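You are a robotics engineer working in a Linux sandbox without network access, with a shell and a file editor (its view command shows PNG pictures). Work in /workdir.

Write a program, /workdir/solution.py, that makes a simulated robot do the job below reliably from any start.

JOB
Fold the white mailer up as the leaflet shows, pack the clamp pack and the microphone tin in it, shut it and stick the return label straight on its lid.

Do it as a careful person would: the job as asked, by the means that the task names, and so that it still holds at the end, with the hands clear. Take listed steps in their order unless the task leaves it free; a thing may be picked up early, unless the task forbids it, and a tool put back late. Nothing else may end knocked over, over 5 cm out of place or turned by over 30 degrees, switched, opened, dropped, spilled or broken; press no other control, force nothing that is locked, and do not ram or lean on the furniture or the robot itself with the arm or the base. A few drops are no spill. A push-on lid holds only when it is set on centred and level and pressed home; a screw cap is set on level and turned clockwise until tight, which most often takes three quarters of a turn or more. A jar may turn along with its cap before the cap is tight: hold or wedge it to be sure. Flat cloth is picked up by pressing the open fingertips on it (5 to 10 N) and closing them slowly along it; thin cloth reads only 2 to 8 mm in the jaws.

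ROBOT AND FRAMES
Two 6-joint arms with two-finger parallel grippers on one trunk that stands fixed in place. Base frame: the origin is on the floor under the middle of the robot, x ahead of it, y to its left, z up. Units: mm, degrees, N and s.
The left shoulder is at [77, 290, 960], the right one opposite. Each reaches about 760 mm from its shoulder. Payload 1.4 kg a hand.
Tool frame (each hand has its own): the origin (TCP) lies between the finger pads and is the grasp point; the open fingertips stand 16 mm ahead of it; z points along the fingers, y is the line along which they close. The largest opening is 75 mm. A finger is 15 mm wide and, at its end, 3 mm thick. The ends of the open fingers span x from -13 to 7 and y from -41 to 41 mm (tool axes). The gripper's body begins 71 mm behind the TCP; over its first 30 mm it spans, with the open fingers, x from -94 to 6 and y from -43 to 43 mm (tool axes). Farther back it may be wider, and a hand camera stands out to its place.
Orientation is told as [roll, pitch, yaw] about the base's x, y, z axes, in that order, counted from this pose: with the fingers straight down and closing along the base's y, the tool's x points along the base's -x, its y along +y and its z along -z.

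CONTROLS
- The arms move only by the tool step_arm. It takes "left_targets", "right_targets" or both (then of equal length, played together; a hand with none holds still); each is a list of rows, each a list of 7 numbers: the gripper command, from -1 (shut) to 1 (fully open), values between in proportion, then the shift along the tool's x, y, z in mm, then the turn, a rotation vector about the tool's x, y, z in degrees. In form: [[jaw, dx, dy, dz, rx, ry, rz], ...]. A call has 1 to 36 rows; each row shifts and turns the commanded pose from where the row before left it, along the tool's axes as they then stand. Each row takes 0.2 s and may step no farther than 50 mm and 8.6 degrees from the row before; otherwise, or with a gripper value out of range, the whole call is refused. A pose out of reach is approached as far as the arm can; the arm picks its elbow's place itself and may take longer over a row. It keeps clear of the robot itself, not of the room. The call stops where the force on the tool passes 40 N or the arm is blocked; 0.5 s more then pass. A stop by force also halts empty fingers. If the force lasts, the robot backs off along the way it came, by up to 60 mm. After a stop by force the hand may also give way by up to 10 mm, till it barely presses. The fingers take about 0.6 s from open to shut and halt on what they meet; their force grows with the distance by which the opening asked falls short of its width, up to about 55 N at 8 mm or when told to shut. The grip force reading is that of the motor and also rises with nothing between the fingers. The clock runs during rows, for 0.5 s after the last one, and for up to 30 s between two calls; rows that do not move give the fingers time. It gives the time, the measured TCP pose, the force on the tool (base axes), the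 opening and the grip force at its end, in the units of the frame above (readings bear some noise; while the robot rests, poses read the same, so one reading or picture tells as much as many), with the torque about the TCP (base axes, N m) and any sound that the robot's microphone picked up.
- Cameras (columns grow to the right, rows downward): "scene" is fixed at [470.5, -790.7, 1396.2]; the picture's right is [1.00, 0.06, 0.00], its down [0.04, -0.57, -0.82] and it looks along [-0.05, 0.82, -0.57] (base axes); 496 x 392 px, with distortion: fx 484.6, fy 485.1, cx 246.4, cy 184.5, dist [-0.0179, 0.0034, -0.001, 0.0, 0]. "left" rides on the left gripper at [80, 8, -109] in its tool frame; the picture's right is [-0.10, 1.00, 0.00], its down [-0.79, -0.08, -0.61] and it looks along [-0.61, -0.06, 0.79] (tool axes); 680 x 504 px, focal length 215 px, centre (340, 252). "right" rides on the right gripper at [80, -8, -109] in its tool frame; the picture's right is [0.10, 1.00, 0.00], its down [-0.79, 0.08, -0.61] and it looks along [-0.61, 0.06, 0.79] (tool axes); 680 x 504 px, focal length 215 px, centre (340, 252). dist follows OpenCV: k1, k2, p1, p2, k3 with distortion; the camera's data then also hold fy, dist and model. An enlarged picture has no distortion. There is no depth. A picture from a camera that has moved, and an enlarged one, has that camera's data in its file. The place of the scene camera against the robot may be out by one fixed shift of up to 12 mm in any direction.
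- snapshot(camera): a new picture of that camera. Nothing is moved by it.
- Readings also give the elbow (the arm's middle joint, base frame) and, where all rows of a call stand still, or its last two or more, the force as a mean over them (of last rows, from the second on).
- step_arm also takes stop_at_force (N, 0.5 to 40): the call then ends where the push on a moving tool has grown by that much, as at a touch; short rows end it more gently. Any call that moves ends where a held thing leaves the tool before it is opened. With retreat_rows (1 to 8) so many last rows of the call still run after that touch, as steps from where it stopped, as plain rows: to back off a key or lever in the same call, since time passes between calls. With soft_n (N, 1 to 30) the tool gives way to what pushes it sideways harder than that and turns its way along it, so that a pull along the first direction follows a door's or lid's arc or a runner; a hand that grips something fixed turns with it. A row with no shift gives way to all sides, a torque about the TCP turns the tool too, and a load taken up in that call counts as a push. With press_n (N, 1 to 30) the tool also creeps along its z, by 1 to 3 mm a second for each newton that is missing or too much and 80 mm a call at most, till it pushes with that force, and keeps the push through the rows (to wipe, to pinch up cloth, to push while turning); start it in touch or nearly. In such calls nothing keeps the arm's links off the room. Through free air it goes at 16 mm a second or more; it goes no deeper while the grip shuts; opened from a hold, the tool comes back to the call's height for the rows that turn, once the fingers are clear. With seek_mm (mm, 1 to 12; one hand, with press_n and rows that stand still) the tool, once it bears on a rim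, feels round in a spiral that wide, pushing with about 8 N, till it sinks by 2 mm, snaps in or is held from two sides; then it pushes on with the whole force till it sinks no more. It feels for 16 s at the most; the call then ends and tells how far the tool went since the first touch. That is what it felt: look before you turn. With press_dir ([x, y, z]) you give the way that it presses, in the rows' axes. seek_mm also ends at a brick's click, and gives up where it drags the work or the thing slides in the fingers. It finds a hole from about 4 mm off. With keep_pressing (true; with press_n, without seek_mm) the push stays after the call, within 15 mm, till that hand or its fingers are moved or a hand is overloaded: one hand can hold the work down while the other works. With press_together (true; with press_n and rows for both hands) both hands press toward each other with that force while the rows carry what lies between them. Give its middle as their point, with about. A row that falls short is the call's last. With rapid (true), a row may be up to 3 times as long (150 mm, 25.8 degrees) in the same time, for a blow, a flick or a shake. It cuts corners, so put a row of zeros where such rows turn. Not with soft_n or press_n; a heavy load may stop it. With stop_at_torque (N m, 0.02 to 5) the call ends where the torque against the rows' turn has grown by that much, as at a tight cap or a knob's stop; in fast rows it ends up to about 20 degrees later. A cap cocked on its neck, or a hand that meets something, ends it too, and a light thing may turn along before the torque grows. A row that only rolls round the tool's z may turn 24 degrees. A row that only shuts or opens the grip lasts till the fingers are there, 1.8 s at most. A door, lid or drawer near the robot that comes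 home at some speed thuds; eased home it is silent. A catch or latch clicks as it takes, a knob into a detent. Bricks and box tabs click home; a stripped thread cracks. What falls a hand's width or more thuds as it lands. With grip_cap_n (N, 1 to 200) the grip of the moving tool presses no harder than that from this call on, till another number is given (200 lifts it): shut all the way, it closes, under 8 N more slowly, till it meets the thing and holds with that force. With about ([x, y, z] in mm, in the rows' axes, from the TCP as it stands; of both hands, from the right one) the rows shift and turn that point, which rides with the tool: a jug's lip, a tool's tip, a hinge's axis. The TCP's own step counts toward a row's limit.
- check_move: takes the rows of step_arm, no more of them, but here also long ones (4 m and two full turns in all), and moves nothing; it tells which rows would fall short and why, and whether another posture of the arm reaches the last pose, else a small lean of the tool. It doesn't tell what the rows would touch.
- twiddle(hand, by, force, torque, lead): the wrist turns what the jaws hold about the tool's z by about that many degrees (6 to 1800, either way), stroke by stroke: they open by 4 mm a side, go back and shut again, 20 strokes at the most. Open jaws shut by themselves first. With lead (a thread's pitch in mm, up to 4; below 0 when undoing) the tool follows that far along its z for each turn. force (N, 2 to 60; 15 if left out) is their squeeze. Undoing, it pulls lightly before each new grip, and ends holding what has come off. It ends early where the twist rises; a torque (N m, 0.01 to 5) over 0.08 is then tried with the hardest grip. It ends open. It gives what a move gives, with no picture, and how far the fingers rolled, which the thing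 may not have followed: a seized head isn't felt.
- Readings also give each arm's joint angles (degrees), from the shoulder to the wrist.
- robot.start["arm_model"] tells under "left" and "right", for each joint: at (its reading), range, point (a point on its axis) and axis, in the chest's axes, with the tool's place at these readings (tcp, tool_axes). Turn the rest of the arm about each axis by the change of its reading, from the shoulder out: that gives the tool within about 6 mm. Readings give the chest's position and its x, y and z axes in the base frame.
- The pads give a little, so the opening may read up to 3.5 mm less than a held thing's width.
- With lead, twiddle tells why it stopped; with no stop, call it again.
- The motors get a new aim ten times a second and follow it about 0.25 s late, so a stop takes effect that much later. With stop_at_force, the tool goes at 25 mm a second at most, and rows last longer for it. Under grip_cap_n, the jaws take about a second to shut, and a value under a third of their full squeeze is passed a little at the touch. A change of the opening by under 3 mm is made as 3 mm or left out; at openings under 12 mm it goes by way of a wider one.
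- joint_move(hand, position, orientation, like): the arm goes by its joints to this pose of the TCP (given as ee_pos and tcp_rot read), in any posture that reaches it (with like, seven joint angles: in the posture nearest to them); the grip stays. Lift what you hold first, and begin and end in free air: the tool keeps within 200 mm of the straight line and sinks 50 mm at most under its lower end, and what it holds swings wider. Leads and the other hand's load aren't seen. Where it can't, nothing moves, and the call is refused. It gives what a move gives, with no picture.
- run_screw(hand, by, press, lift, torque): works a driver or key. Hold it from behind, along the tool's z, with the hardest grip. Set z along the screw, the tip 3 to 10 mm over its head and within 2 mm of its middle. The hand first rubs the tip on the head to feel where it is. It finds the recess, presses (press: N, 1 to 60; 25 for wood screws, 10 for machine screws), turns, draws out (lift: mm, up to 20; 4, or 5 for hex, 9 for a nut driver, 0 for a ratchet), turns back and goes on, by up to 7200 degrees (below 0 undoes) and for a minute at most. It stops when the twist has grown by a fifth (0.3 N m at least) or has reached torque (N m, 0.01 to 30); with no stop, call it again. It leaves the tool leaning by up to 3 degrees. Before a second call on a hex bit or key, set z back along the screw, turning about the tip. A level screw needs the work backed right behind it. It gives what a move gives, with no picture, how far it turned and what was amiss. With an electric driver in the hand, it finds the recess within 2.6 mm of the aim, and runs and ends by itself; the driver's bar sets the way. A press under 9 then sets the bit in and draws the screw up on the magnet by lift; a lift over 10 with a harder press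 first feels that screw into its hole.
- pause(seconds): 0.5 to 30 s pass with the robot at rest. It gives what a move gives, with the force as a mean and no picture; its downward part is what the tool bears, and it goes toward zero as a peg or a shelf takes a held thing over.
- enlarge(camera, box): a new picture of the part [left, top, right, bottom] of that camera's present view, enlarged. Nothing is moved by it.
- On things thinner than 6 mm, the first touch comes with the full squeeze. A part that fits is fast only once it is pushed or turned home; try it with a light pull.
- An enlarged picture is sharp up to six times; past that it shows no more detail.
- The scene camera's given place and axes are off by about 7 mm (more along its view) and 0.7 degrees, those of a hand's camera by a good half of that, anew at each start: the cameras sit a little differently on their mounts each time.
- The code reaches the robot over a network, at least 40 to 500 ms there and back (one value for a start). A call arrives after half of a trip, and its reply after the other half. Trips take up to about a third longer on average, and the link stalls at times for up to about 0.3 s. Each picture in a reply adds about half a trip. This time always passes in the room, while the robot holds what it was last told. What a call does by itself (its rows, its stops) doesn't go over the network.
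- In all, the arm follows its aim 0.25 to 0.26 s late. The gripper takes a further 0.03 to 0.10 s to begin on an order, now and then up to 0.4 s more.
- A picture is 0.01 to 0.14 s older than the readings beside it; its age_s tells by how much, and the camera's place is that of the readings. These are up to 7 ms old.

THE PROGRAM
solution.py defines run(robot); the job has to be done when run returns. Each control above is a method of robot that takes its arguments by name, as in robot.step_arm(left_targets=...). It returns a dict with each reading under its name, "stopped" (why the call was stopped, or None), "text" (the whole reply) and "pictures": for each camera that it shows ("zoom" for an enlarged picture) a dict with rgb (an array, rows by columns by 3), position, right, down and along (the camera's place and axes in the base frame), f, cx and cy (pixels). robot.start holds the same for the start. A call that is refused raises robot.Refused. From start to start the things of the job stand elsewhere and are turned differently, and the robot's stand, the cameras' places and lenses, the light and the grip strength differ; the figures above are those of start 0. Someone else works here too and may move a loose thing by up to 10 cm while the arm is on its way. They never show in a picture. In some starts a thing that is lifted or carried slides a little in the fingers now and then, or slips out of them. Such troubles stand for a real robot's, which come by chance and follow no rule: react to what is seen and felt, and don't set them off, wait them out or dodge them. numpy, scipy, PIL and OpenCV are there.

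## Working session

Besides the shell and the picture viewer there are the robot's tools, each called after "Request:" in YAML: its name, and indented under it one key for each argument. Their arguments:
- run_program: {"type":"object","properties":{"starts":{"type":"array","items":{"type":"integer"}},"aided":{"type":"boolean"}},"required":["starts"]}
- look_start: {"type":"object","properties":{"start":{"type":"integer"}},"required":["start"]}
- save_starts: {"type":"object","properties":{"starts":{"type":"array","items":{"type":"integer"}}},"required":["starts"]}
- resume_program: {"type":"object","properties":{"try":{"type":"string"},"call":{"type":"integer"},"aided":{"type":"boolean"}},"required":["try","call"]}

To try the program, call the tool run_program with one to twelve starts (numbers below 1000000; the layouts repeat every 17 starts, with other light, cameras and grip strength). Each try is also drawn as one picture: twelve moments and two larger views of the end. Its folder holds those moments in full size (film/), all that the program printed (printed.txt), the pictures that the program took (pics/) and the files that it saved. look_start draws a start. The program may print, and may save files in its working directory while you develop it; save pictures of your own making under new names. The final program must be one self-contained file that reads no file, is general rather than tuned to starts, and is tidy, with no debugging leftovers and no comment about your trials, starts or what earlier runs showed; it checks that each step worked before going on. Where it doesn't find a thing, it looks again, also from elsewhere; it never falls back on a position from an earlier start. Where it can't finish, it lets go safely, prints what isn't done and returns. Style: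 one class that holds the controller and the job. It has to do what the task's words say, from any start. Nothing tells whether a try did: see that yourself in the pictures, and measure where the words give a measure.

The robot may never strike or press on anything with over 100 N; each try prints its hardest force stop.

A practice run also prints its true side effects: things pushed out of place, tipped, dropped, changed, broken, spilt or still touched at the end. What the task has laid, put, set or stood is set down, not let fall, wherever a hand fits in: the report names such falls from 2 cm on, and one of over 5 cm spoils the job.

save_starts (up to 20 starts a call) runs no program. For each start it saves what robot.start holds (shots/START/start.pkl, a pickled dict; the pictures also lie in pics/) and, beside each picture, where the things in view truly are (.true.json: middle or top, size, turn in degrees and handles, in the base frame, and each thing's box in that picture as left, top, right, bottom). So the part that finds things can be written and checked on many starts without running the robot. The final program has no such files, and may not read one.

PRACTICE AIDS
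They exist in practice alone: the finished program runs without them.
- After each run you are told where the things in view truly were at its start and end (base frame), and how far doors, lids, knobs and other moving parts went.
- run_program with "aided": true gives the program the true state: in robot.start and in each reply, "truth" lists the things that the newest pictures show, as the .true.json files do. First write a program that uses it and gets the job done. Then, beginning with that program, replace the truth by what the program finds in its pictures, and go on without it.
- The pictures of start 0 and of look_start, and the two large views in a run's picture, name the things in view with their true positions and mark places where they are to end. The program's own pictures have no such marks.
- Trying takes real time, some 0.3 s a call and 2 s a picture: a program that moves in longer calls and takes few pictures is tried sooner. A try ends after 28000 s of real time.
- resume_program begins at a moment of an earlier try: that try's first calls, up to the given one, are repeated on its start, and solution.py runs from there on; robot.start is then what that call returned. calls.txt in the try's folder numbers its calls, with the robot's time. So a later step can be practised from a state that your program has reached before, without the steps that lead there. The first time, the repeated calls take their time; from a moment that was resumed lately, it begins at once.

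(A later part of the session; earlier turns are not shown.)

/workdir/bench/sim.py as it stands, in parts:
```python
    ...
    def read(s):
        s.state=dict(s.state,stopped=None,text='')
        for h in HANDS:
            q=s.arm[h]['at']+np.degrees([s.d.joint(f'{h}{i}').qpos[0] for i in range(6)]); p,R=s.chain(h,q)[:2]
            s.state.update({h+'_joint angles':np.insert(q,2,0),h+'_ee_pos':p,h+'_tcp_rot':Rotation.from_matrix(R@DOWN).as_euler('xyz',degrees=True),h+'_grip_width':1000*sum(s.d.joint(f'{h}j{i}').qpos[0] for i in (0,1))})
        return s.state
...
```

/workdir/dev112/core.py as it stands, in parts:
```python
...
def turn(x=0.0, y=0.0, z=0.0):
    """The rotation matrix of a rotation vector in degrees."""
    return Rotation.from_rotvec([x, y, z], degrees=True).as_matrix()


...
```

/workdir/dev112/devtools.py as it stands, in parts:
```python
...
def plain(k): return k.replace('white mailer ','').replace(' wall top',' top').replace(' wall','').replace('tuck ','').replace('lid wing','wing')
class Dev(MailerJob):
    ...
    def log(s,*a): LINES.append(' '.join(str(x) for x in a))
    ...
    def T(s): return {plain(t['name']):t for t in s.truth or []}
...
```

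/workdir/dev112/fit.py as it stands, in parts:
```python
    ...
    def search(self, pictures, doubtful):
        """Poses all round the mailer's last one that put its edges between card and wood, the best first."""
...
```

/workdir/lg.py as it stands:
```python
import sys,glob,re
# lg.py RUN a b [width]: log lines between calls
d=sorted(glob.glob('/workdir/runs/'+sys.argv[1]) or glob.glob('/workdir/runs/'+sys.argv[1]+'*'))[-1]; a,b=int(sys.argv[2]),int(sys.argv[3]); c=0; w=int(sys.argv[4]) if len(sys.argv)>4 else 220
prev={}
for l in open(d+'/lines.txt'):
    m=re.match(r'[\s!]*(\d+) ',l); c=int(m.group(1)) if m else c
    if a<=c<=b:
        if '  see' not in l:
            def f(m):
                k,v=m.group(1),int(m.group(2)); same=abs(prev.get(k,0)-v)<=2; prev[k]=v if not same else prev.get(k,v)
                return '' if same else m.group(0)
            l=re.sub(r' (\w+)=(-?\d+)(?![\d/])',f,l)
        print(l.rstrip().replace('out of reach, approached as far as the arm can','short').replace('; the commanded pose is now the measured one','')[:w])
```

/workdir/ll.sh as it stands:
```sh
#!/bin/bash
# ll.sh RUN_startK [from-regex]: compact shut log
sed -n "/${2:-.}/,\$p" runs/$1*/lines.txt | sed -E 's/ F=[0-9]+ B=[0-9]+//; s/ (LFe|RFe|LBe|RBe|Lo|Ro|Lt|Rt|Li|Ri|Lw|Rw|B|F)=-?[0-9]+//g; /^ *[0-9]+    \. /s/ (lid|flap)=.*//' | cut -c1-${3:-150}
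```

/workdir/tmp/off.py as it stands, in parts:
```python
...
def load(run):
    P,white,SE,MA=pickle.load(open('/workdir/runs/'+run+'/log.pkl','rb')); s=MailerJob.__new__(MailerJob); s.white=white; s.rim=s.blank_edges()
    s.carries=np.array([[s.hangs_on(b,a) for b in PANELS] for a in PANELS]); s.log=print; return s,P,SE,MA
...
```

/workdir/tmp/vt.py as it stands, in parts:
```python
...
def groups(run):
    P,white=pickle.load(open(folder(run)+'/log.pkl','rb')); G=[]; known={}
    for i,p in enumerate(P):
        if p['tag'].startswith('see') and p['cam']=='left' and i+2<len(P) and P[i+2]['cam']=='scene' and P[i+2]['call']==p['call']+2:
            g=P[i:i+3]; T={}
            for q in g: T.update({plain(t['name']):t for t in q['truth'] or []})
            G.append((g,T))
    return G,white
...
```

View /workdir/runs/112_start207/film.png

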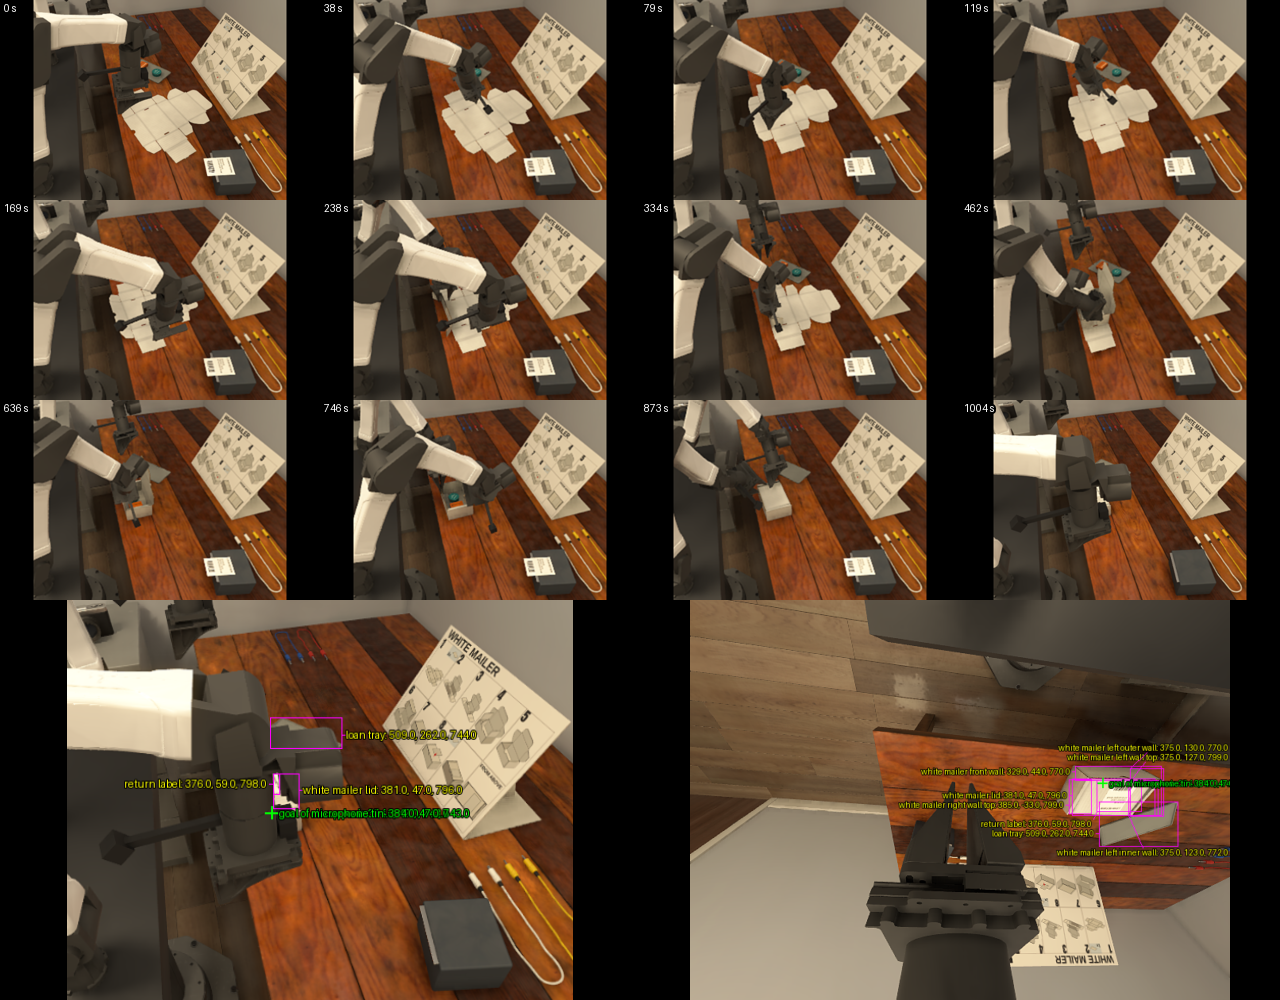

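```bash
cd /workdir; cat > tmp/t12.py <<'EOF'
exec(open('/workdir/tmp/off.py').read())
import re
rows=[]
for d in sorted(glob.glob('/workdir/runs/1[01]*')):
    try: L=open(d+'/lines.txt').read()
    except Exception: continue
    if L.count('on lid')<2 or L.count('held 0')!=1: continue
    P=pickle.load(open(d+'/log.pkl','rb'))[0]; T={}
    for p in P[-4:]: T.update({plain(t['name']):t for t in p['truth'] or []})
    lab,lid,m=T['return label'],T['lid'],T['white mailer']; R=turn(z=m['yaw']+90); o=R.T@(np.array(lab['centre'])-lid['centre'])
    h=re.search(r'held [\d.]+ (-?\d+) (-?\d+) (-?\d+) (-?\d+)\n(?:.*\n)*?.*see q[\d.]+ moved \d+ err (-?\d+),(-?\d+),(-?\d+)',L)
    ov=re.search(r'over R\((-?\d+),(-?\d+),(-?\d+)\)',L); la=re.search(r'laid R\((-?\d+),(-?\d+),(-?\d+)\)',L)
    r=[*o[:2],(lab['yaw']-m['yaw']+90)%180-90,*map(float,h.groups()[1:]),*map(float,la.groups())]; rows.append(r)
    print(d[-13:],'du,dv,skew %.0f %.0f %.0f | along,across,skew %d %d %d | box err %d %d %d | laid %d %d %d'%tuple(r))
X=np.array(rows); print(X.mean(0),X.std(0))
for k,cols in ((0,[3,6]),(1,[4,7]),(2,[5,8])):
    A_=np.c_[X[:,cols],np.ones(len(X))]; c=np.linalg.lstsq(A_,X[:,k],rcond=None)[0]; print(k,np.round(c,2).tolist(),(A_@c-X[:,k]).std().round(1))
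EOF
python3 tmp/t12.py
```

```text
Traceback (most recent call last):
  File "/workdir/tmp/t12.py", line 10, in <module>
    lab,lid,m=T['return label'],T['lid'],T['white mailer']; R=turn(z=m['yaw']+90); o=R.T@(np.array(lab['centre'])-lid['centre'])
                                ~^^^^^^^
KeyError: 'lid'
```

```bash
cd /workdir; sed -i "s/for p in P\[-4:\]/for p in P[-12:]/; s/lab,lid,m=T\['return label'\],T\['lid'\],T\['white mailer'\]/lab,lid,m=T['return label'],T.get('lid',T['white mailer']),T['white mailer']/" tmp/t12.py; python3 tmp/t12.py
```

```text
/101_start176 du,dv,skew 0 6 1 | along,across,skew 33 -6 -2 | box err 1 3 -1 | laid -23 10 71
/101_start177 du,dv,skew -1 7 1 | along,across,skew 38 -3 -1 | box err 0 1 0 | laid -28 8 73
/101_start184 du,dv,skew 4 6 1 | along,across,skew 27 -6 -1 | box err 0 3 0 | laid -17 8 75
/101_start185 du,dv,skew -3 0 1 | along,across,skew 28 -8 -1 | box err -1 6 0 | laid -21 9 66
/107_start187 du,dv,skew 5 2 1 | along,across,skew 33 -2 -1 | box err -2 6 0 | laid -23 7 71
/107_start189 du,dv,skew -8 6 2 | along,across,skew 35 -4 -1 | box err 0 2 -1 | laid -27 9 70
/107_start190 du,dv,skew 0 9 2 | along,across,skew 31 -8 -2 | box err 1 2 -1 | laid -22 12 70
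/107_start191 du,dv,skew -2 9 0 | along,across,skew 30 -5 -2 | box err -1 0 0 | laid -23 9 69
/107_start197 du,dv,skew -1 0 1 | along,across,skew 32 -3 -1 | box err -1 5 0 | laid -24 5 72
/111_start205 du,dv,skew -1 2 1 | along,across,skew 30 -5 -2 | box err 0 6 -1 | laid -22 7 69
/111_start209 du,dv,skew 3 3 2 | along,across,skew 27 -1 -1 | box err -2 3 0 | laid -18 4 69
/111_start212 du,dv,skew 2 6 2 | along,across,skew 27 -2 -2 | box err -1 2 0 | laid -19 6 67
/111_start213 du,dv,skew 0 4 0 | along,across,skew 27 -5 -2 | box err 0 3 -1 | laid -19 8 68
/111_start215 du,dv,skew -3 0 -1 | along,across,skew 34 -12 -2 | box err -1 7 1 | laid -28 12 70
/111_start216 du,dv,skew -3 -1 2 | along,across,skew 33 -4 -3 | box err -1 4 0 | laid -27 3 69
/111_start217 du,dv,skew 0 3 0 | along,across,skew 36 -7 -2 | box err 0 6 0 | laid -27 10 72
/111_start220 du,dv,skew -1 1 1 | along,across,skew 34 -1 -1 | box err 1 6 1 | laid -26 2 73
/112_start204 du,dv,skew 1 4 1 | along,across,skew 32 -1 -1 | box err -1 2 0 | laid -24 5 70
/112_start206 du,dv,skew 1 5 2 | along,across,skew 31 -5 -4 | box err -2 6 0 | laid -23 10 68
/112_start207 du,dv,skew -7 13 1 | along,across,skew 36 -5 -1 | box err 0 1 0 | laid -28 11 76
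/112_start208 du,dv,skew -5 8 1 | along,across,skew 30 -6 -2 | box err -1 0 0 | laid -26 9 67
/112_start210 du,dv,skew -3 7 2 | along,across,skew 35 -3 -3 | box err -1 1 0 | laid -27 7 71
/112_start211 du,dv,skew -2 5 2 | along,across,skew 37 -1 -1 | box err 0 1 0 | laid -29 4 72
/112_start214 du,dv,skew 1 1 1 | along,across,skew 33 -3 -1 | box err 0 4 0 | laid -23 5 73
/112_start218 du,dv,skew 2 1 3 | along,across,skew 28 -2 -1 | box err -1 6 -1 | laid -18 3 74
/112_start219 du,dv,skew -2 8 2 | along,across,skew 30 -6 -3 | box err 1 2 0 | laid -23 11 68
[ -0.9   4.4   1.2  31.8  -4.4  -1.7  -0.5   3.4  -0.2 -23.7   7.5  70.5] [3.  3.4 0.8 3.2 2.6 0.8 0.9 2.1 0.5 3.4 2.8 2.5]
0 [-0.34, -0.47, 9.79] 2.8
1 [-0.35, -1.33, 7.33] 1.9
2 [-0.1, -0.55, 0.98] 0.8
```

```bash
cd /workdir; ./ll.sh 112_start218 '608 lid 60' 130 | head -20; echo; python3 lg.py 112_start211 132 142 170; echo; ./ll.sh 112_start207 'block' 130 | grep -E 'lid [0-9]|pinched|taken|press' | head -14; grep -h -E 'taken L' runs/11[12]*/lines.txt | sed -E 's/ (F|B|LFe|RFe|LBe|RBe|Lo|Ro|Lt|Rt|Li|Ri|Lw|Rw)=[-0-9]+//g' | cut -c1-90
```

```text
608 lid 60 R(-28,1,86) d(-9,-11,-19) r(-3,3,-0) F(-1,-3,5) w25 lid=66 flap=132 |box 2,-3,1 y-0 t0
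610 taken L(7,43,76) d(-0,-1,4) r(-2,1,-0) F(1,0,4) w0 lid=71 flap=129 |box 1,-4,1 y-0 t0
612 press L(4,45,57) d(-3,-3,3) r(-2,1,-0) F(0,-0,6) w0 lid=91 flap=88 |box 2,-5,1 y1 t0
613 press L(4,46,57) d(-3,-4,4) r(-2,1,-0) F(-0,1,11) w0 lid=91 flap=88 |box 2,-5,1 y1 t0
614 press L(3,46,56) d(-2,-4,5) r(-2,1,-0) F(0,1,14) w0 lid=91 flap=88 |box 2,-5,1 y1 t0
625   see q0.33 moved 5 err -0,-1,0 lid=70/69 flap=92/103
625 > lid @395,33,5 lid=69 flap=103 |box -0,-1,1 y0 t0
626 taken L(4,45,74) d(1,-3,3) r(-1,-0,-0) F(-1,-0,2) w0 lid=73 flap=102 |box -1,-1,1 y0 t0
627 press L(1,47,57) d(-0,-5,3) r(-1,0,-0) F(1,-0,5) w0 lid=92 flap=88 |box -1,1,1 y0 t0
628 press L(1,48,57) d(0,-6,4) r(-1,0,-0) F(-1,1,9) w0 lid=92 flap=88 |box -1,1,1 y0 t0
629 press L(1,49,56) d(1,-7,4) r(-2,-0,-0) F(2,0,15) w0 lid=92 flap=88 |box -1,1,1 y0 t0
638   see q0.34 moved 2 err -0,-1,-0 lid=92 flap=85
638 > lid @394,35,5 |box -0,-1,1 y-0 t0
640   match return label 0.80 err [-2.2 -3.5  0.5] true yaw -113 tilt 0
   find return label 0.80 [ 530.  -374.   815.5] 160
   warmth 0.5299277 0.0069321427
   stance 45 0 0
644   match return label 0.81 err [-2.3 -4.5  0.5] true yaw -113 tilt 0
   refind 0.81 [ 0. -1.  0.] 1
646 beside R(81,-412,74) d(2,-2,-1) r(0,0,0) F(-2,1,1) w42 lid=91 |box -0,-1,1 y-0 t0

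136   see q0.51 moved 3 err 2,-2,-0
139 pinch 44 19 0.00 30N 10N R(-83,-55,-3) d(11,10,5) r(2,-2,0) F(-1,1,28) w66  |box 1,-3,1 y-0 t0
   ! 140 stopped in row 10 (right hand): the force on the tool passed its limit at 40 N (the readings are from after the stop); the command
140 trouble in prise_front: stopped in row 10 (right hand): the force on the tool passed its limit at 40 N (the readings are from after the stop) L(-125,341,243) d(0,0,0)

547 pinched R(3,-1,131) d(21,5,-12) r(0,-4,0) F(-6,-4,4) w38 lid=31 flap=97 |box -2,2,2 y1 t0
548 lid 20 R(0,-3,131) d(21,5,-12) r(0,-4,0) F(-7,-4,4) w38 lid=31 flap=97 |box -5,0,2 y1 t0
551 lid 30 R(8,4,117) d(2,-4,-5) r(-1,-1,-0) F(2,2,1) w35 lid=25 flap=132 |box -3,1,1 y0 t0
553 lid 33 R(7,3,117) d(-8,-6,-5) r(-2,1,-0) F(3,2,1) w32 lid=25 flap=136 |box -0,-1,1 y-0 t0
557 lid 43 R(-7,-5,110) d(-13,-7,-13) r(-2,2,0) F(3,2,2) w29 lid=34 flap=139 |box -6,-9,1 y1 t0
560 lid 53 R(-15,-0,96) d(-13,-8,-20) r(-3,3,1) F(1,-2,4) w30 lid=48 flap=140 |box -4,-4,1 y1 t0
562 lid 57 R(-19,0,90) d(-14,-11,-24) r(-3,3,1) F(-1,-2,5) w28 lid=53 flap=144 |box -7,-4,1 y1 t0
564 lid 61 R(-25,1,83) d(-13,-13,-27) r(-4,3,0) F(-1,-1,6) w27 lid=60 flap=144 |box -10,-3,1 y2 t0
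566 lid 65 R(-27,2,74) d(-12,-15,-26) r(-4,3,0) F(-0,-1,6) w28 lid=69 flap=144 |box -10,-1,1 y1 t0
568 lid 69 R(-18,3,69) d(-11,-16,-26) r(-4,3,-0) F(1,1,3) w27 lid=75 flap=144 |box -1,2,1 y1 t0
570 taken L(-0,48,71) d(6,-6,7) r(-2,-1,-0) F(1,1,1) w0 lid=76 flap=143 |box -1,2,1 y1 t0
573 press L(-2,45,56) d(4,-3,4) r(-1,-1,0) F(-0,0,4) w0 lid=91 flap=89 |box 0,-3,1 y3 t0
574 press L(-3,46,55) d(4,-4,6) r(-1,-1,-0) F(1,0,8) w0 lid=92 flap=88 |box 0,-3,1 y3 t0
575 press L(-3,46,54) d(4,-4,7) r(-1,-1,-0) F(2,-1,14) w0 lid=92 flap=88 |box 0,-3,1 y3 t0
568 taken L(6,45,78) d(-0,-3,0) r(-1,-0,-0) F(-0,-0,2) w0 lid=68 flap=115 |box 2,-4,1 y0 t
638 taken L(4,44,74) d(0,-2,2) r(-1,0,-0) F(-0,-1,4) w0 lid=72 flap=103 |box -0,-6,1 y2 t0
594 taken L(14,44,82) d(-8,-2,-1) r(-0,2,-0) F(-0,1,4) w0 lid=62 flap=104 |box 2,1,1 y1 t0
608 taken L(7,44,80) d(-0,-2,0) r(-1,0,-0) F(-1,1,4) w0 lid=65 flap=104 |box -2,-1,1 y0 t0
576 taken L(6,46,76) d(-0,-4,3) r(-1,-0,-0) F(-4,1,2) w0 lid=70 flap=106 |box -0,-2,1 y-1 
588 taken L(4,42,63) d(-3,0,-4) r(1,1,-0) F(-1,-0,5) w0 lid=85 flap=94 |box 3,-5,1 y1 t0
610 taken L(4,44,74) d(0,-2,0) r(-1,0,0) F(1,-1,3) w0 lid=73 flap=103 |box 1,-1,1 y1 t0
574 taken L(8,43,80) d(-1,-1,1) r(-0,0,-0) F(0,0,2) w0 lid=65 flap=122 |box 1,-3,1 y0 t0
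688 taken L(14,42,85) d(-9,-0,-5) r(-0,2,-0) F(-0,-0,4) w0 lid=61 flap=105 |box 9,4,1 y1 t
563 taken L(3,45,76) d(2,-3,1) r(-1,-0,-0) F(-1,1,3) w0 lid=71 flap=103 |box 0,-1,1 y0 t0
578 taken L(7,42,67) d(-5,-0,-5) r(1,1,-0) F(-2,1,4) w0 lid=81 flap=98 |box 8,-4,1 y2 t0
570 taken L(-0,48,71) d(6,-6,7) r(-2,-1,-0) F(1,1,1) w0 lid=76 flap=143 |box -1,2,1 y1 t0
580 taken L(6,42,81) d(-1,0,-5) r(0,1,-0) F(-1,1,5) w0 lid=66 flap=104 |box 4,-8,1 y1 t0
577 taken L(7,43,80) d(-0,-1,2) r(-0,1,0) F(-1,0,2) w0 lid=65 flap=111 |box 0,-2,1 y0 t0
580 taken L(3,44,74) d(1,-2,1) r(-0,-0,0) F(-2,1,3) w0 lid=74 flap=102 |box 1,-1,1 y1 t0
642 taken L(4,40,63) d(-3,2,-4) r(1,1,-0) F(1,1,5) w0 lid=84 flap=96 |box 3,-3,1 y2 t0
610 taken L(7,43,76) d(-0,-1,4) r(-2,1,-0) F(1,0,4) w0 lid=71 flap=129 |box 1,-4,1 y-0 t0
626 taken L(4,45,74) d(1,-3,3) r(-1,-0,-0) F(-1,-0,2) w0 lid=73 flap=102 |box -1,-1,1 y0 t
576 taken L(12,45,80) d(-7,-3,-1) r(-0,2,-0) F(-0,0,4) w0 lid=63 flap=105 |box 1,-5,1 y2 t
```

```bash
cd /workdir && ls && cat dev/job.py
```

```text
bench
build.py
dev
dev083
dev084
dev093
dev097
dev112
dry.py
ed.py
hist.py
hs.py
jd.py
lg.py
ll.sh
mk.py
out.sh
pics
runs
shots
show.py
solution.py
start0
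sumr.py
tmp
tr.py
wrap.py

    # ---------------------------------------------------------------- packing

    def pick(self, hand, name, attempt):
        """Take a thing with the hand leaning as it has to in the mailer; returns its width and the hand's pose."""
        p, yaw = self.find_thing(hand, name)
        away, round_ = self.stance(hand, p), len(THINGS[name][0]) > 4
        if round_:
            grips = [(turn_of(away @ DOWN)[2] + a, 48) for a in (0, 45, -45, 80, -80)]
        else:
            grips = sorted([(yaw + a, 56 if a % 180 else 40) for a in (0, 90, 180, 270)],
                           key=lambda g: np.linalg.norm(turn_of(away.T @ turn(z=g[0]) @ DOWN)) + 3 * g[1])
        grips = [(turn(z=bearing) @ turn(y=-lean) @ DOWN, width) for lean in (PACKING_LEAN, 20, 38) for bearing, width in grips]
        grips = (grip for grip in grips if self.reaches(hand, [(p + z * UP, grip[0]) for z in (100, -16, 40)]))
        grips = list(islice(grips, 1 + attempt // 2))
        if not grips:
            raise RuntimeError('the %s is out of reach' % name)
        R, width = grips[-1]
        self.go(hand, (p + 90 * UP, R), (p + 30 * UP, R), jaw=min(width + 26, OPEN), rest=1)
        self.settle(hand, p + 30 * UP, R, within=2)
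        near, turned = self.refind(hand, name, p, yaw)
        R = R if round_ else turn(z=turned) @ R
        self.go(hand, *[(self.goal[hand][0] + near - p - z * UP, R) for z in (15, 36)], step=6, rest=1)
        self.settle(hand, near - 12 * UP, R, within=2, tries=2)
        self.go(hand, jaw=0, rest=2, grip_cap_n=12)
        self.say('picked', hand)
        if abs(self.width(hand) - width) > 6:
            raise RuntimeError('the fingers missed the %s' % name)
        return self.width(hand), (near - 12 * UP, R)

    def set_down(self, hand, p, R):
        self.go(hand, (p + 23 * UP, R), *self.touch(p, R, -4 * UP), step=12, rest=1)
        self.say('set', hand)
        self.go(hand, jaw=self.width(hand) + 10, rest=2, grip_cap_n=200)
        p, back = self.tip(hand)[0], -R[:, 2] * [1, 1, 0]
        self.go(hand, (p, R), (p + 10 * back + 40 * UP, R), (p + 30 * back + 110 * UP, R), step=15, rest=1)

    def put_in(self, hand, name, v, attempt):
        """Carry a thing low to the mailer and set it down in it; if the hand is stopped, the thing is put back."""
        width, (home, taken) = self.pick(hand, name, attempt)
        R = self.slanted(hand, 0, np.degrees(np.arccos(-taken[2, 2])))
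        try:
            self.lift(hand, 45)
            for path in ([(-6, SIDE[hand] * 175, 50)], [(-6, SIDE[hand] * 140, 88), (-6, v, 88)]):
                self.go(hand, *[self.pose(place, R) for place in path], step=20, rest=1)
                self.say('carried', hand)
                if self.width(hand) < width - 8:
                    raise RuntimeError('the %s has slipped out of the fingers' % name)
            self.settle(hand, *self.goal[hand][:2], within=2)
            self.set_down(hand, self.goal[hand][0] * [1, 1, 0] + (TABLE + 7) * UP, R)
        except RuntimeError:
            if self.jaw[hand] < 5 and self.width(hand) > 10:
                self.lift(hand, 95)
                self.go(hand, (home + 85 * UP, taken), step=20)
                self.set_down(hand, home, taken)
            raise

    def pack(self, name, v):
        for attempt in range(6):
            self.attempt(self.put_in, 'left', name, v, attempt)
            if self.is_packed(name, self.inspect()):
                return
        raise RuntimeError('the %s is not in the mailer' % name)

    # ---------------------------------------------------------------- the label

    @staticmethod
    def label_pinch(middle, yaw, lean, R):
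        """The poses in which the lower finger bends the label's free end up and the upper one closes on it."""
        forward, _, back = turn(y=-lean).T
        wide, poses = np.interp(lean, [22, 45], [72, 42]), []
        for bend, gap, jaw in [(0, 7, wide), *[(bend, -6, wide) for bend in np.linspace(0, 90 - lean, 4)], (90 - lean, -2, 0)]:
            tip = turn(y=bend) @ [-24, 0, 0] - [18.5, 0, 0] - 16 * back - gap * forward
            poses.append((middle + turn(z=yaw) @ (tip + jaw / 2 * forward), R, [], jaw))
        return poses

    def take_label(self, hand):
        """Pinch the end of the label that stands out from its feeder and peel it off; returns the hand's stance."""
        middle, yaw = self.find_label(hand)
        for lean, twist, skew in sorted(product((45, 38, 30, 22), (0, 8, 16, 24), (0, 10)), key=lambda s: 3 * s[1] + s[2] - 2 * s[0]):
            leaning = turn(z=yaw) @ turn(y=-lean)
            R, back = leaning @ turn(x=-skew) @ turn(z=90 - twist) @ DOWN, leaning @ UP
            pinch = self.label_pinch(middle, yaw, lean, R)
            p, jaw = pinch[0][0] + 30 * back, pinch[0][3]
            if self.reaches(hand, [(p + 40 * UP, R), (p, R), *pinch, (pinch[-1][0] + 85 * UP, R)]):
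                break
        else:
            raise RuntimeError('the label is out of reach')
        self.log('   stance', lean, twist, skew)
        self.go(hand, (p + 40 * UP, R), (p, R), jaw=jaw, rest=1)
        self.settle(hand, p, R, within=2)
        middle, turned = self.refind(hand, 'return label', middle, yaw)
        pinch = self.label_pinch(middle, yaw + turned, lean, R)
        self.go(hand, (pinch[0][0] + self.goal[hand][0] - self.tip(hand)[0], R), step=10, rest=1)
        self.settle(hand, *pinch[0][:2], within=2, tries=2)
        self.say('beside', hand)
        self.go(hand, *pinch[1:-1], step=3, rest=1)
        self.say('bent', hand)
        self.go(hand, pinch[-1], step=2.5, rest=2)
        self.say('pinch', hand)
        self.go(hand, *[(pinch[-1][0] + turn(z=yaw) @ [-8, 0, z], R) for z in (20, 70)], step=8)
        return turn(y=-45) @ turn(x=-skew) @ turn(z=90) @ DOWN

    def show_label(self, hand, stance):
        """Show the label to the other camera; returns its length past the tips, its offset and a truer stance."""
        R = self.box_R @ stance
        self.go(hand, self.pose((-10, SIDE[hand] * 150, 170), R))
        sheet = self.box_R @ turn(y=-45) @ np.array([[0, 0, 1], [0, 1, 0], [-1, 0, 0]])
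        for roll in (-70, -55, -40, 0):
            pose = self.pose((-12, SIDE[hand] * 15, LID_TOP + 100), turn(*(roll * -sheet[:, 0])) @ R)
            if self.reaches(hand, [pose]):
                self.go(hand, pose, rest=1)
                p, shown = self.tip(hand)
                axes = shown @ R.T @ sheet
                picture = self.look_at(OTHER[hand], p + 30 * axes[:, 0], 85)
                score, middle, skew = self.match(picture, 'return label', p + 30 * axes[:, 0], 25, 1, range(-25, 26), axes)
                along, across, _ = turn(z=-skew) @ ((middle - p) @ axes)
                self.log('   held %.2f %d %.0f %.0f %d' % (score, roll, along, across, skew))
                if score > 0.27:
                    return along + 42.5, across, self.box_R.T @ turn(*(-skew * sheet[:, 2])) @ R
        raise RuntimeError('the label is not in the fingers')

    def stick_label(self, hand):
        """Lay the label on the lid from its far end, hold it there with the other hand and let go."""
        other = OTHER[hand]
        length, v, stance = self.show_label(hand, self.take_label(hand))
        self.go(hand, self.pose((-12, 0, LID_TOP + 90), self.box_R @ stance), rest=1)
        self.see([self.view(other)])
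        R, slopes = self.box_R @ stance, np.radians([65, 48, 35, 20, 6])
        arc = [self.pose((45 - length * np.cos(a), -v, LID_TOP + length * np.sin(a)), R) for a in slopes]
        self.go(hand, arc[0], step=8, rest=1)
        self.settle(hand, *arc[0][:2], within=1.5)
        self.say('over', hand)
        self.go(hand, *[(p + self.goal[hand][0] - arc[0][0], R) for p, *_ in arc[1:]], step=5, rest=1)
        self.say('laid', hand)
        finger = self.slanted(other, 52, -12, 45)
        self.go(other, self.pose((18, SIDE[other] * 60, 140), finger), self.pose((18, 0, LID_TOP + 20), finger), jaw=0, rest=1)
        self.settle(other, *self.goal[other][:2], within=3, tries=1)
        self.go(other, *self.touch(*self.pose((18, 0, LID_TOP + 2), finger, -6 * UP)), rest=2)
        self.go(hand, jaw=12, rest=2)
        self.go(hand, self.pose((-55, 0, LID_TOP + 16), R), self.pose((-75, 0, LID_TOP + 36), R), step=6)
        self.go(hand, self.pose((-60, SIDE[hand] * 110, 130), R))
        self.aside(hand, 0)
        self.lift(other, 120)

    def label_on_lid(self):
        """The turn of the label on the lid, told by the strokes of its print; None if the lid is bare."""
        pictures = self.inspect('lid')[1::2]
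        grid = np.stack(np.meshgrid(np.arange(-40, 43, 0.4), np.arange(-52, 52, 0.4), LID_TOP + 0.5, indexing='ij'), -1)[:, :, 0]
        ink = strokes = 0
        for picture in pictures:
            level = np.nan_to_num(self.sample(self.tones(picture)[0][..., 1], self.project(picture, grid @ self.box_R.T + self.box_p)))
            along, across = np.gradient(level / np.median(level))
            ink += np.mean(np.hypot(along, across) > 0.04) / len(pictures)
            strokes += np.sum((along + 1j * across) ** 4)
        self.log('   on lid %.3f' % ink, np.angle(strokes, deg=True) / 4)
        return np.angle(strokes, deg=True) / 4 if ink > 0.02 else None

    def smooth_label(self, hand):
        """Press the label down all over."""
        R = self.slanted(hand, 12, 10, 0)
        self.go(hand, self.pose((0, 0, 120), R), self.pose((0, 0, LID_TOP + 16), R), jaw=24, rest=1)
        self.settle(hand, *self.goal[hand][:2], within=2, tries=2)
        for u in (0, 17, 34, -17, -34):
            self.go(hand, *self.touch(*self.pose((u, 0, LID_TOP + 2), R, -7 * UP)), rest=2)
            self.go(hand, self.pose((u, 0, LID_TOP + 14), R))
        self.lift(hand, 120)

    def label(self):
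        for _ in range(4):
            self.attempt(self.stick_label, 'right')
            if self.label_on_lid() is not None:
                self.attempt(self.smooth_label, 'left')
                skew = self.label_on_lid()
                if skew is None or abs(skew) > 8 or self.angle['lid'] < 84:
                    break
                return
        raise RuntimeError('the label is not straight on the shut lid')

    # ---------------------------------------------------------------- the job

    def inspect(self, *doubtful):
        """Look at the mailer with the free hands, twice with each if panels are in doubt; returns the pictures."""
        pictures = []
        for h in sorted(HANDS, key=lambda h: abs(self.local(self.tip(h)[0])[1])):
            if h not in self.grips:
                rolled = abs(self.box_R[:, 1] @ self.goal[h][1][:, 0]) > 0.4
                if doubtful:
                    self.aside(h, *([80] if rolled else [0, 80]))
                    pictures.append(self.view(h))
                self.aside(h, *([80, 0] if rolled and not doubtful else [0]))
                pictures.append(self.view(h))
        self.see(pictures, *doubtful)
        return pictures

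    def let_go(self, *hands):
        """Open the fingers and draw the hands back the way that they came, a hand that holds the mailer last."""
        for h in sorted(hands, key=lambda h: h in self.grips):
            self.grips.pop(h, None)
            p, R = self.tip(h)
            back = unit(UP - R[:, 2])
            for step in (dict(jaw=min(OPEN, self.width(h) + 25), rest=2, grip_cap_n=200), dict(step=15)):
                with suppress(RuntimeError):
                    self.go(h, (p + ('step' in step) * max(60, (TABLE + 130 - p[2]) / back[2]) * back, R), **step)

    def attempt(self, step, *arguments, hands=HANDS):
        """Run a step; if it meets with trouble, these hands let go."""
        try:
            step(*arguments)
            return True
        except RuntimeError as trouble:
            print('Trying again, since %s.' % trouble)
            self.say('trouble in %s: %s' % (getattr(step, '__name__', ''), trouble), *HANDS)
            self.let_go(*hands)
            return False

    def check(self, *doubtful):
        """Look at these panels; if the mailer cannot be made out, let go of it and look again with both hands."""
        if not self.attempt(self.inspect, *doubtful):
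            self.inspect(*doubtful)

    def achieve(self, panel, least, step, *arguments, tries=4, also=()):
        """Repeat a step till the pictures show the panel at this angle at least."""
        for _ in range(tries):
            self.attempt(step, *arguments)
            self.check(panel, *also)
            self.say('> ' + panel)
            if self.angle[panel] >= least:
                return
        raise RuntimeError('the %s is not folded' % panel)

    def steady(self, hand, by, place):
        """Have this hand, and no other, hold the mailer by its front wall, at this place."""
        if OTHER[hand] in self.grips or self.grips.get(hand, by) not in (self.by_front, self.by_rim):
            for h in list(self.grips):
                self.release(h)
            self.inspect()
        if hand not in self.grips:
            self.aside(hand, 80)
            self.grip(hand, by, self.angle['front'])
        elif self.grips[hand] != by:
            self.go(hand, self.grips[hand](hand, 90), jaw=26, rest=2)
            self.go(hand, by(hand, 90), rest=1)
            self.clamp(hand, by)
        self.bring(hand, 90, place)

    def bring(self, hand, angle, place):
        if np.linalg.norm(place - self.box_p) > 12 or abs(turn_of(self.box_R)[2]) > 4:
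            self.carry(hand, angle, place)
            self.inspect()

    def take_bearings(self):
        for _ in range(3):
            self.locate_blank()
            if self.attempt(self.calibrate):
                return
        raise RuntimeError('the hands cannot be gauged against the blank')

    def working_place(self):
        """A place and a heading for the flat blank; close to the robot, a turn makes room for the right hand."""
        for heading in (0, 12, 22):
            place = self.place_for(378, -8, yaw=heading)
            if place[0] + 2 * heading > 355:
                break
        return place, heading

    def lies_at(self, place, heading, slack):
        return np.linalg.norm(place - self.box_p) < slack and abs(turn_of(self.box_R)[2] - heading) < slack / 3

    def place_blank(self):
        """Steer the flat blank to the working place, unless it lies there."""
        for press in (6, 7, 9, 11, 7, 11):
            self.log('target', self.working_place(), 'from', self.box_p, turn_of(self.box_R)[2])
            if self.lies_at(*self.working_place(), 18):
                return
            self.attempt(self.steer, *self.working_place(), press)
            self.locate_blank()
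        if not self.lies_at(*self.working_place(), 30):
            raise RuntimeError('the blank cannot be brought to the working place')

    def prise_front(self):
        if not self.lies_at(*self.working_place(), 30):
            self.place_blank()
        self.prise('right')
        self.angle['front'] = 20

    def front_ear(self, hand):
        holder, place = OTHER[hand], self.place_for(378, -8)
        by = self.by_front if place[0] > 345 else self.by_rim
        self.steady(holder, by, place)
        self.go(holder, by(holder, 82, 6))
        self.angle['front'] = 82
        self.fold_ear(hand, 'front')
        self.go(holder, by(holder, 90, 3))
        self.angle['front'] = 90

    def back_ear(self, hand):
        spots = [(u, -220) for u in (80, 130, 180)] * (hand == 'right')
        self.steady(OTHER[hand], self.by_front, self.place_for(378, -8, hand=spots))
        if self.angle[hand + ' back ear'] < 25:
            self.crease_ear(hand, OTHER[hand])
        else:
            self.fold_ear(hand, 'back')

    def raise_back(self):
        if 'right' in self.grips:
            self.let_go('right')
            self.inspect('back')
        self.steady('left', self.by_rim, self.place_for(352, -8))
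        self.go('left', self.by_rim('left', 90, 5))
        self.inspect('back')
        self.lift_back('right')
        self.release('left')

    def hold_for_side(self, hand):
        """Hold the mailer so that this hand can roll its wall: first by a back ear, then by the latched left wall."""
        if hand == 'left':
            if self.grips.get('right') != self.by_ear:
                self.achieve('back', 72, self.raise_back)
                self.bring('right', 85, self.place_for(390, -8, back=100))
            return
        place = self.place_for(384, 35, back=100, left=100)
        if self.grips.get('left') != self.by_side and self.box_p[0] < min(365, place[0] - 12):
            if 'right' not in self.grips:
                self.steady('right', self.by_front, place)
            self.bring('right', 89, place)
        if 'right' in self.grips:
            self.release('right')
            self.inspect()
        if self.grips.get('left') != self.by_side:
            self.grip('left', self.by_side, 90, 30)
        self.bring('left', 90, place)

    def close_side(self, hand, tilt):
        """Roll a side wall over its ears and work it till its tab clicks into the slot."""
        holder, clicks = OTHER[hand], self.clicks
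        outer, top, inner = panels = [hand + ' ' + panel for panel in ('outer', 'top', 'inner')]
        for _ in range(6):
            if sum(self.angle[panel] for panel in panels) < 225:
                ready = self.attempt(self.hold_for_side, hand)
                ready = ready and self.attempt(self.roll_side, hand, tilt, hands=[hand])
            else:
                ready = holder in self.grips or self.attempt(self.steady, holder, self.by_front, self.place_for(384, 0, 100, 100))
                ready = ready and self.attempt(self.over_side, hand, hands=[hand])
            if ready:
                self.attempt(self.latch, hand, clicks, hands=[hand])
            if self.clicks > clicks:
                self.angle.update({'front': 89, 'back': 89, hand + ' front ear': 89, hand + ' back ear': 89, outer: 90, top: 82, inner: 98})
                self.check(outer)
            else:
                self.check(*['back'] * (holder not in self.grips), *panels)
            self.say('> ' + outer)
            if self.clicks > clicks and self.angle[outer] > 82:
                return
        raise RuntimeError('the %s wall is not latched' % hand)

    def over_side(self, hand):
        self.go(hand, self.pose((-12, SIDE[hand] * 80, 100), self.slanted(hand, 0, 30)), jaw=44)

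    def latch(self, hand, clicks):
        self.squeeze(hand)
        self.go(hand, self.pose((0, SIDE[hand] * 80, 100), self.slanted(hand, 0, 30)))
        if self.clicks == clicks:
            self.press_home(hand)

    def wing(self, hand):
        holder = OTHER[hand]
        self.steady(holder, self.by_rim, self.place_for(388, 42, back=100, left=100, right=100))
        self.go(holder, self.by_rim(holder, 90, 6))
        self.aside(hand, 80)
        if self.angle[hand + ' wing'] < 25:
            self.crease(hand, self.by_wing, 102)
            self.angle[hand + ' wing'] = 50
        else:
            self.fold_wing(hand)

    def over_flap(self):
        """Hold the mailer with the left hand and bring the right one above the upright lid; returns its pose."""
        self.steady('left', self.by_rim, self.place_for(388, 42, back=100, left=100, right=100))
        self.go('left', self.by_rim('left', 90, 6))
        self.aside('right', 80)
        high = self.pose((40, -130, 225), self.slanted('right', 40, 0, 90))
        self.go('right', high)
        return high

    def crease_flap(self):
        high = self.over_flap()
        self.crease('right', self.by_flap, 92)
        self.angle['flap'] = 45
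        self.go('right', high)

    def shut(self):
        if self.grips:
            self.release('left')
            self.inspect('lid', 'flap')
        if self.angle['lid'] > 62:
            return self.press_lid('left')
        self.back_up('left')
        self.aside('right', 0, 80)
        self.fold_flap('right')
        self.lead_in('right')
        p, R = self.tip('left')[0], self.goal['left'][1]
        self.go('left', (p, R), (p + self.box_R @ [12, 0, 10], R), self.pose((78, 50, 110), R))
        self.press_lid('left', 'right')

    def fold_up(self):
        self.take_bearings()
        self.place_blank()
        self.take_bearings()
        self.achieve('front', 10, self.prise_front, tries=6)
        self.achieve('front', 84, self.raise_front, also=('left front ear', 'right front ear'))
        for hand in HANDS[::-1]:
            self.achieve(hand + ' front ear', 84, self.front_ear, hand)
        for hand in HANDS:
            self.achieve(hand + ' back ear', 84, self.back_ear, hand, tries=6)
        self.close_side('left', 13)
        self.close_side('right', 24)
        self.attempt(self.release, 'left')
        self.check()

    def close_lid(self):
        for hand in HANDS:
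            self.achieve(hand + ' wing', 82, self.wing, hand, tries=6)
        self.achieve('flap', 25, self.crease_flap)
        self.achieve('lid', 85, self.shut, tries=3, also=('flap',))

    def work(self):
        steps = [('fold the mailer up', self.fold_up),
                 ('pack the clamp pack', partial(self.pack, 'clamp pack', -29)),
                 ('pack the microphone tin', partial(self.pack, 'microphone tin', 28)),
                 ('shut the mailer', self.close_lid),
                 ('stick the label on', self.label)]
        try:
            while steps:
                steps[0][1]()
                steps.pop(0)
        except (RuntimeError, ValueError, LookupError, cv2.error) as trouble:
            print('Stopped: %s. Not done: %s.' % (trouble, ', '.join(name for name, _ in steps)))
            self.say('STOPPED %r' % trouble)
            self.let_go(*HANDS)
        for h in HANDS:
            with suppress(RuntimeError):
                self.go(h, self.park(h), step=40)
```

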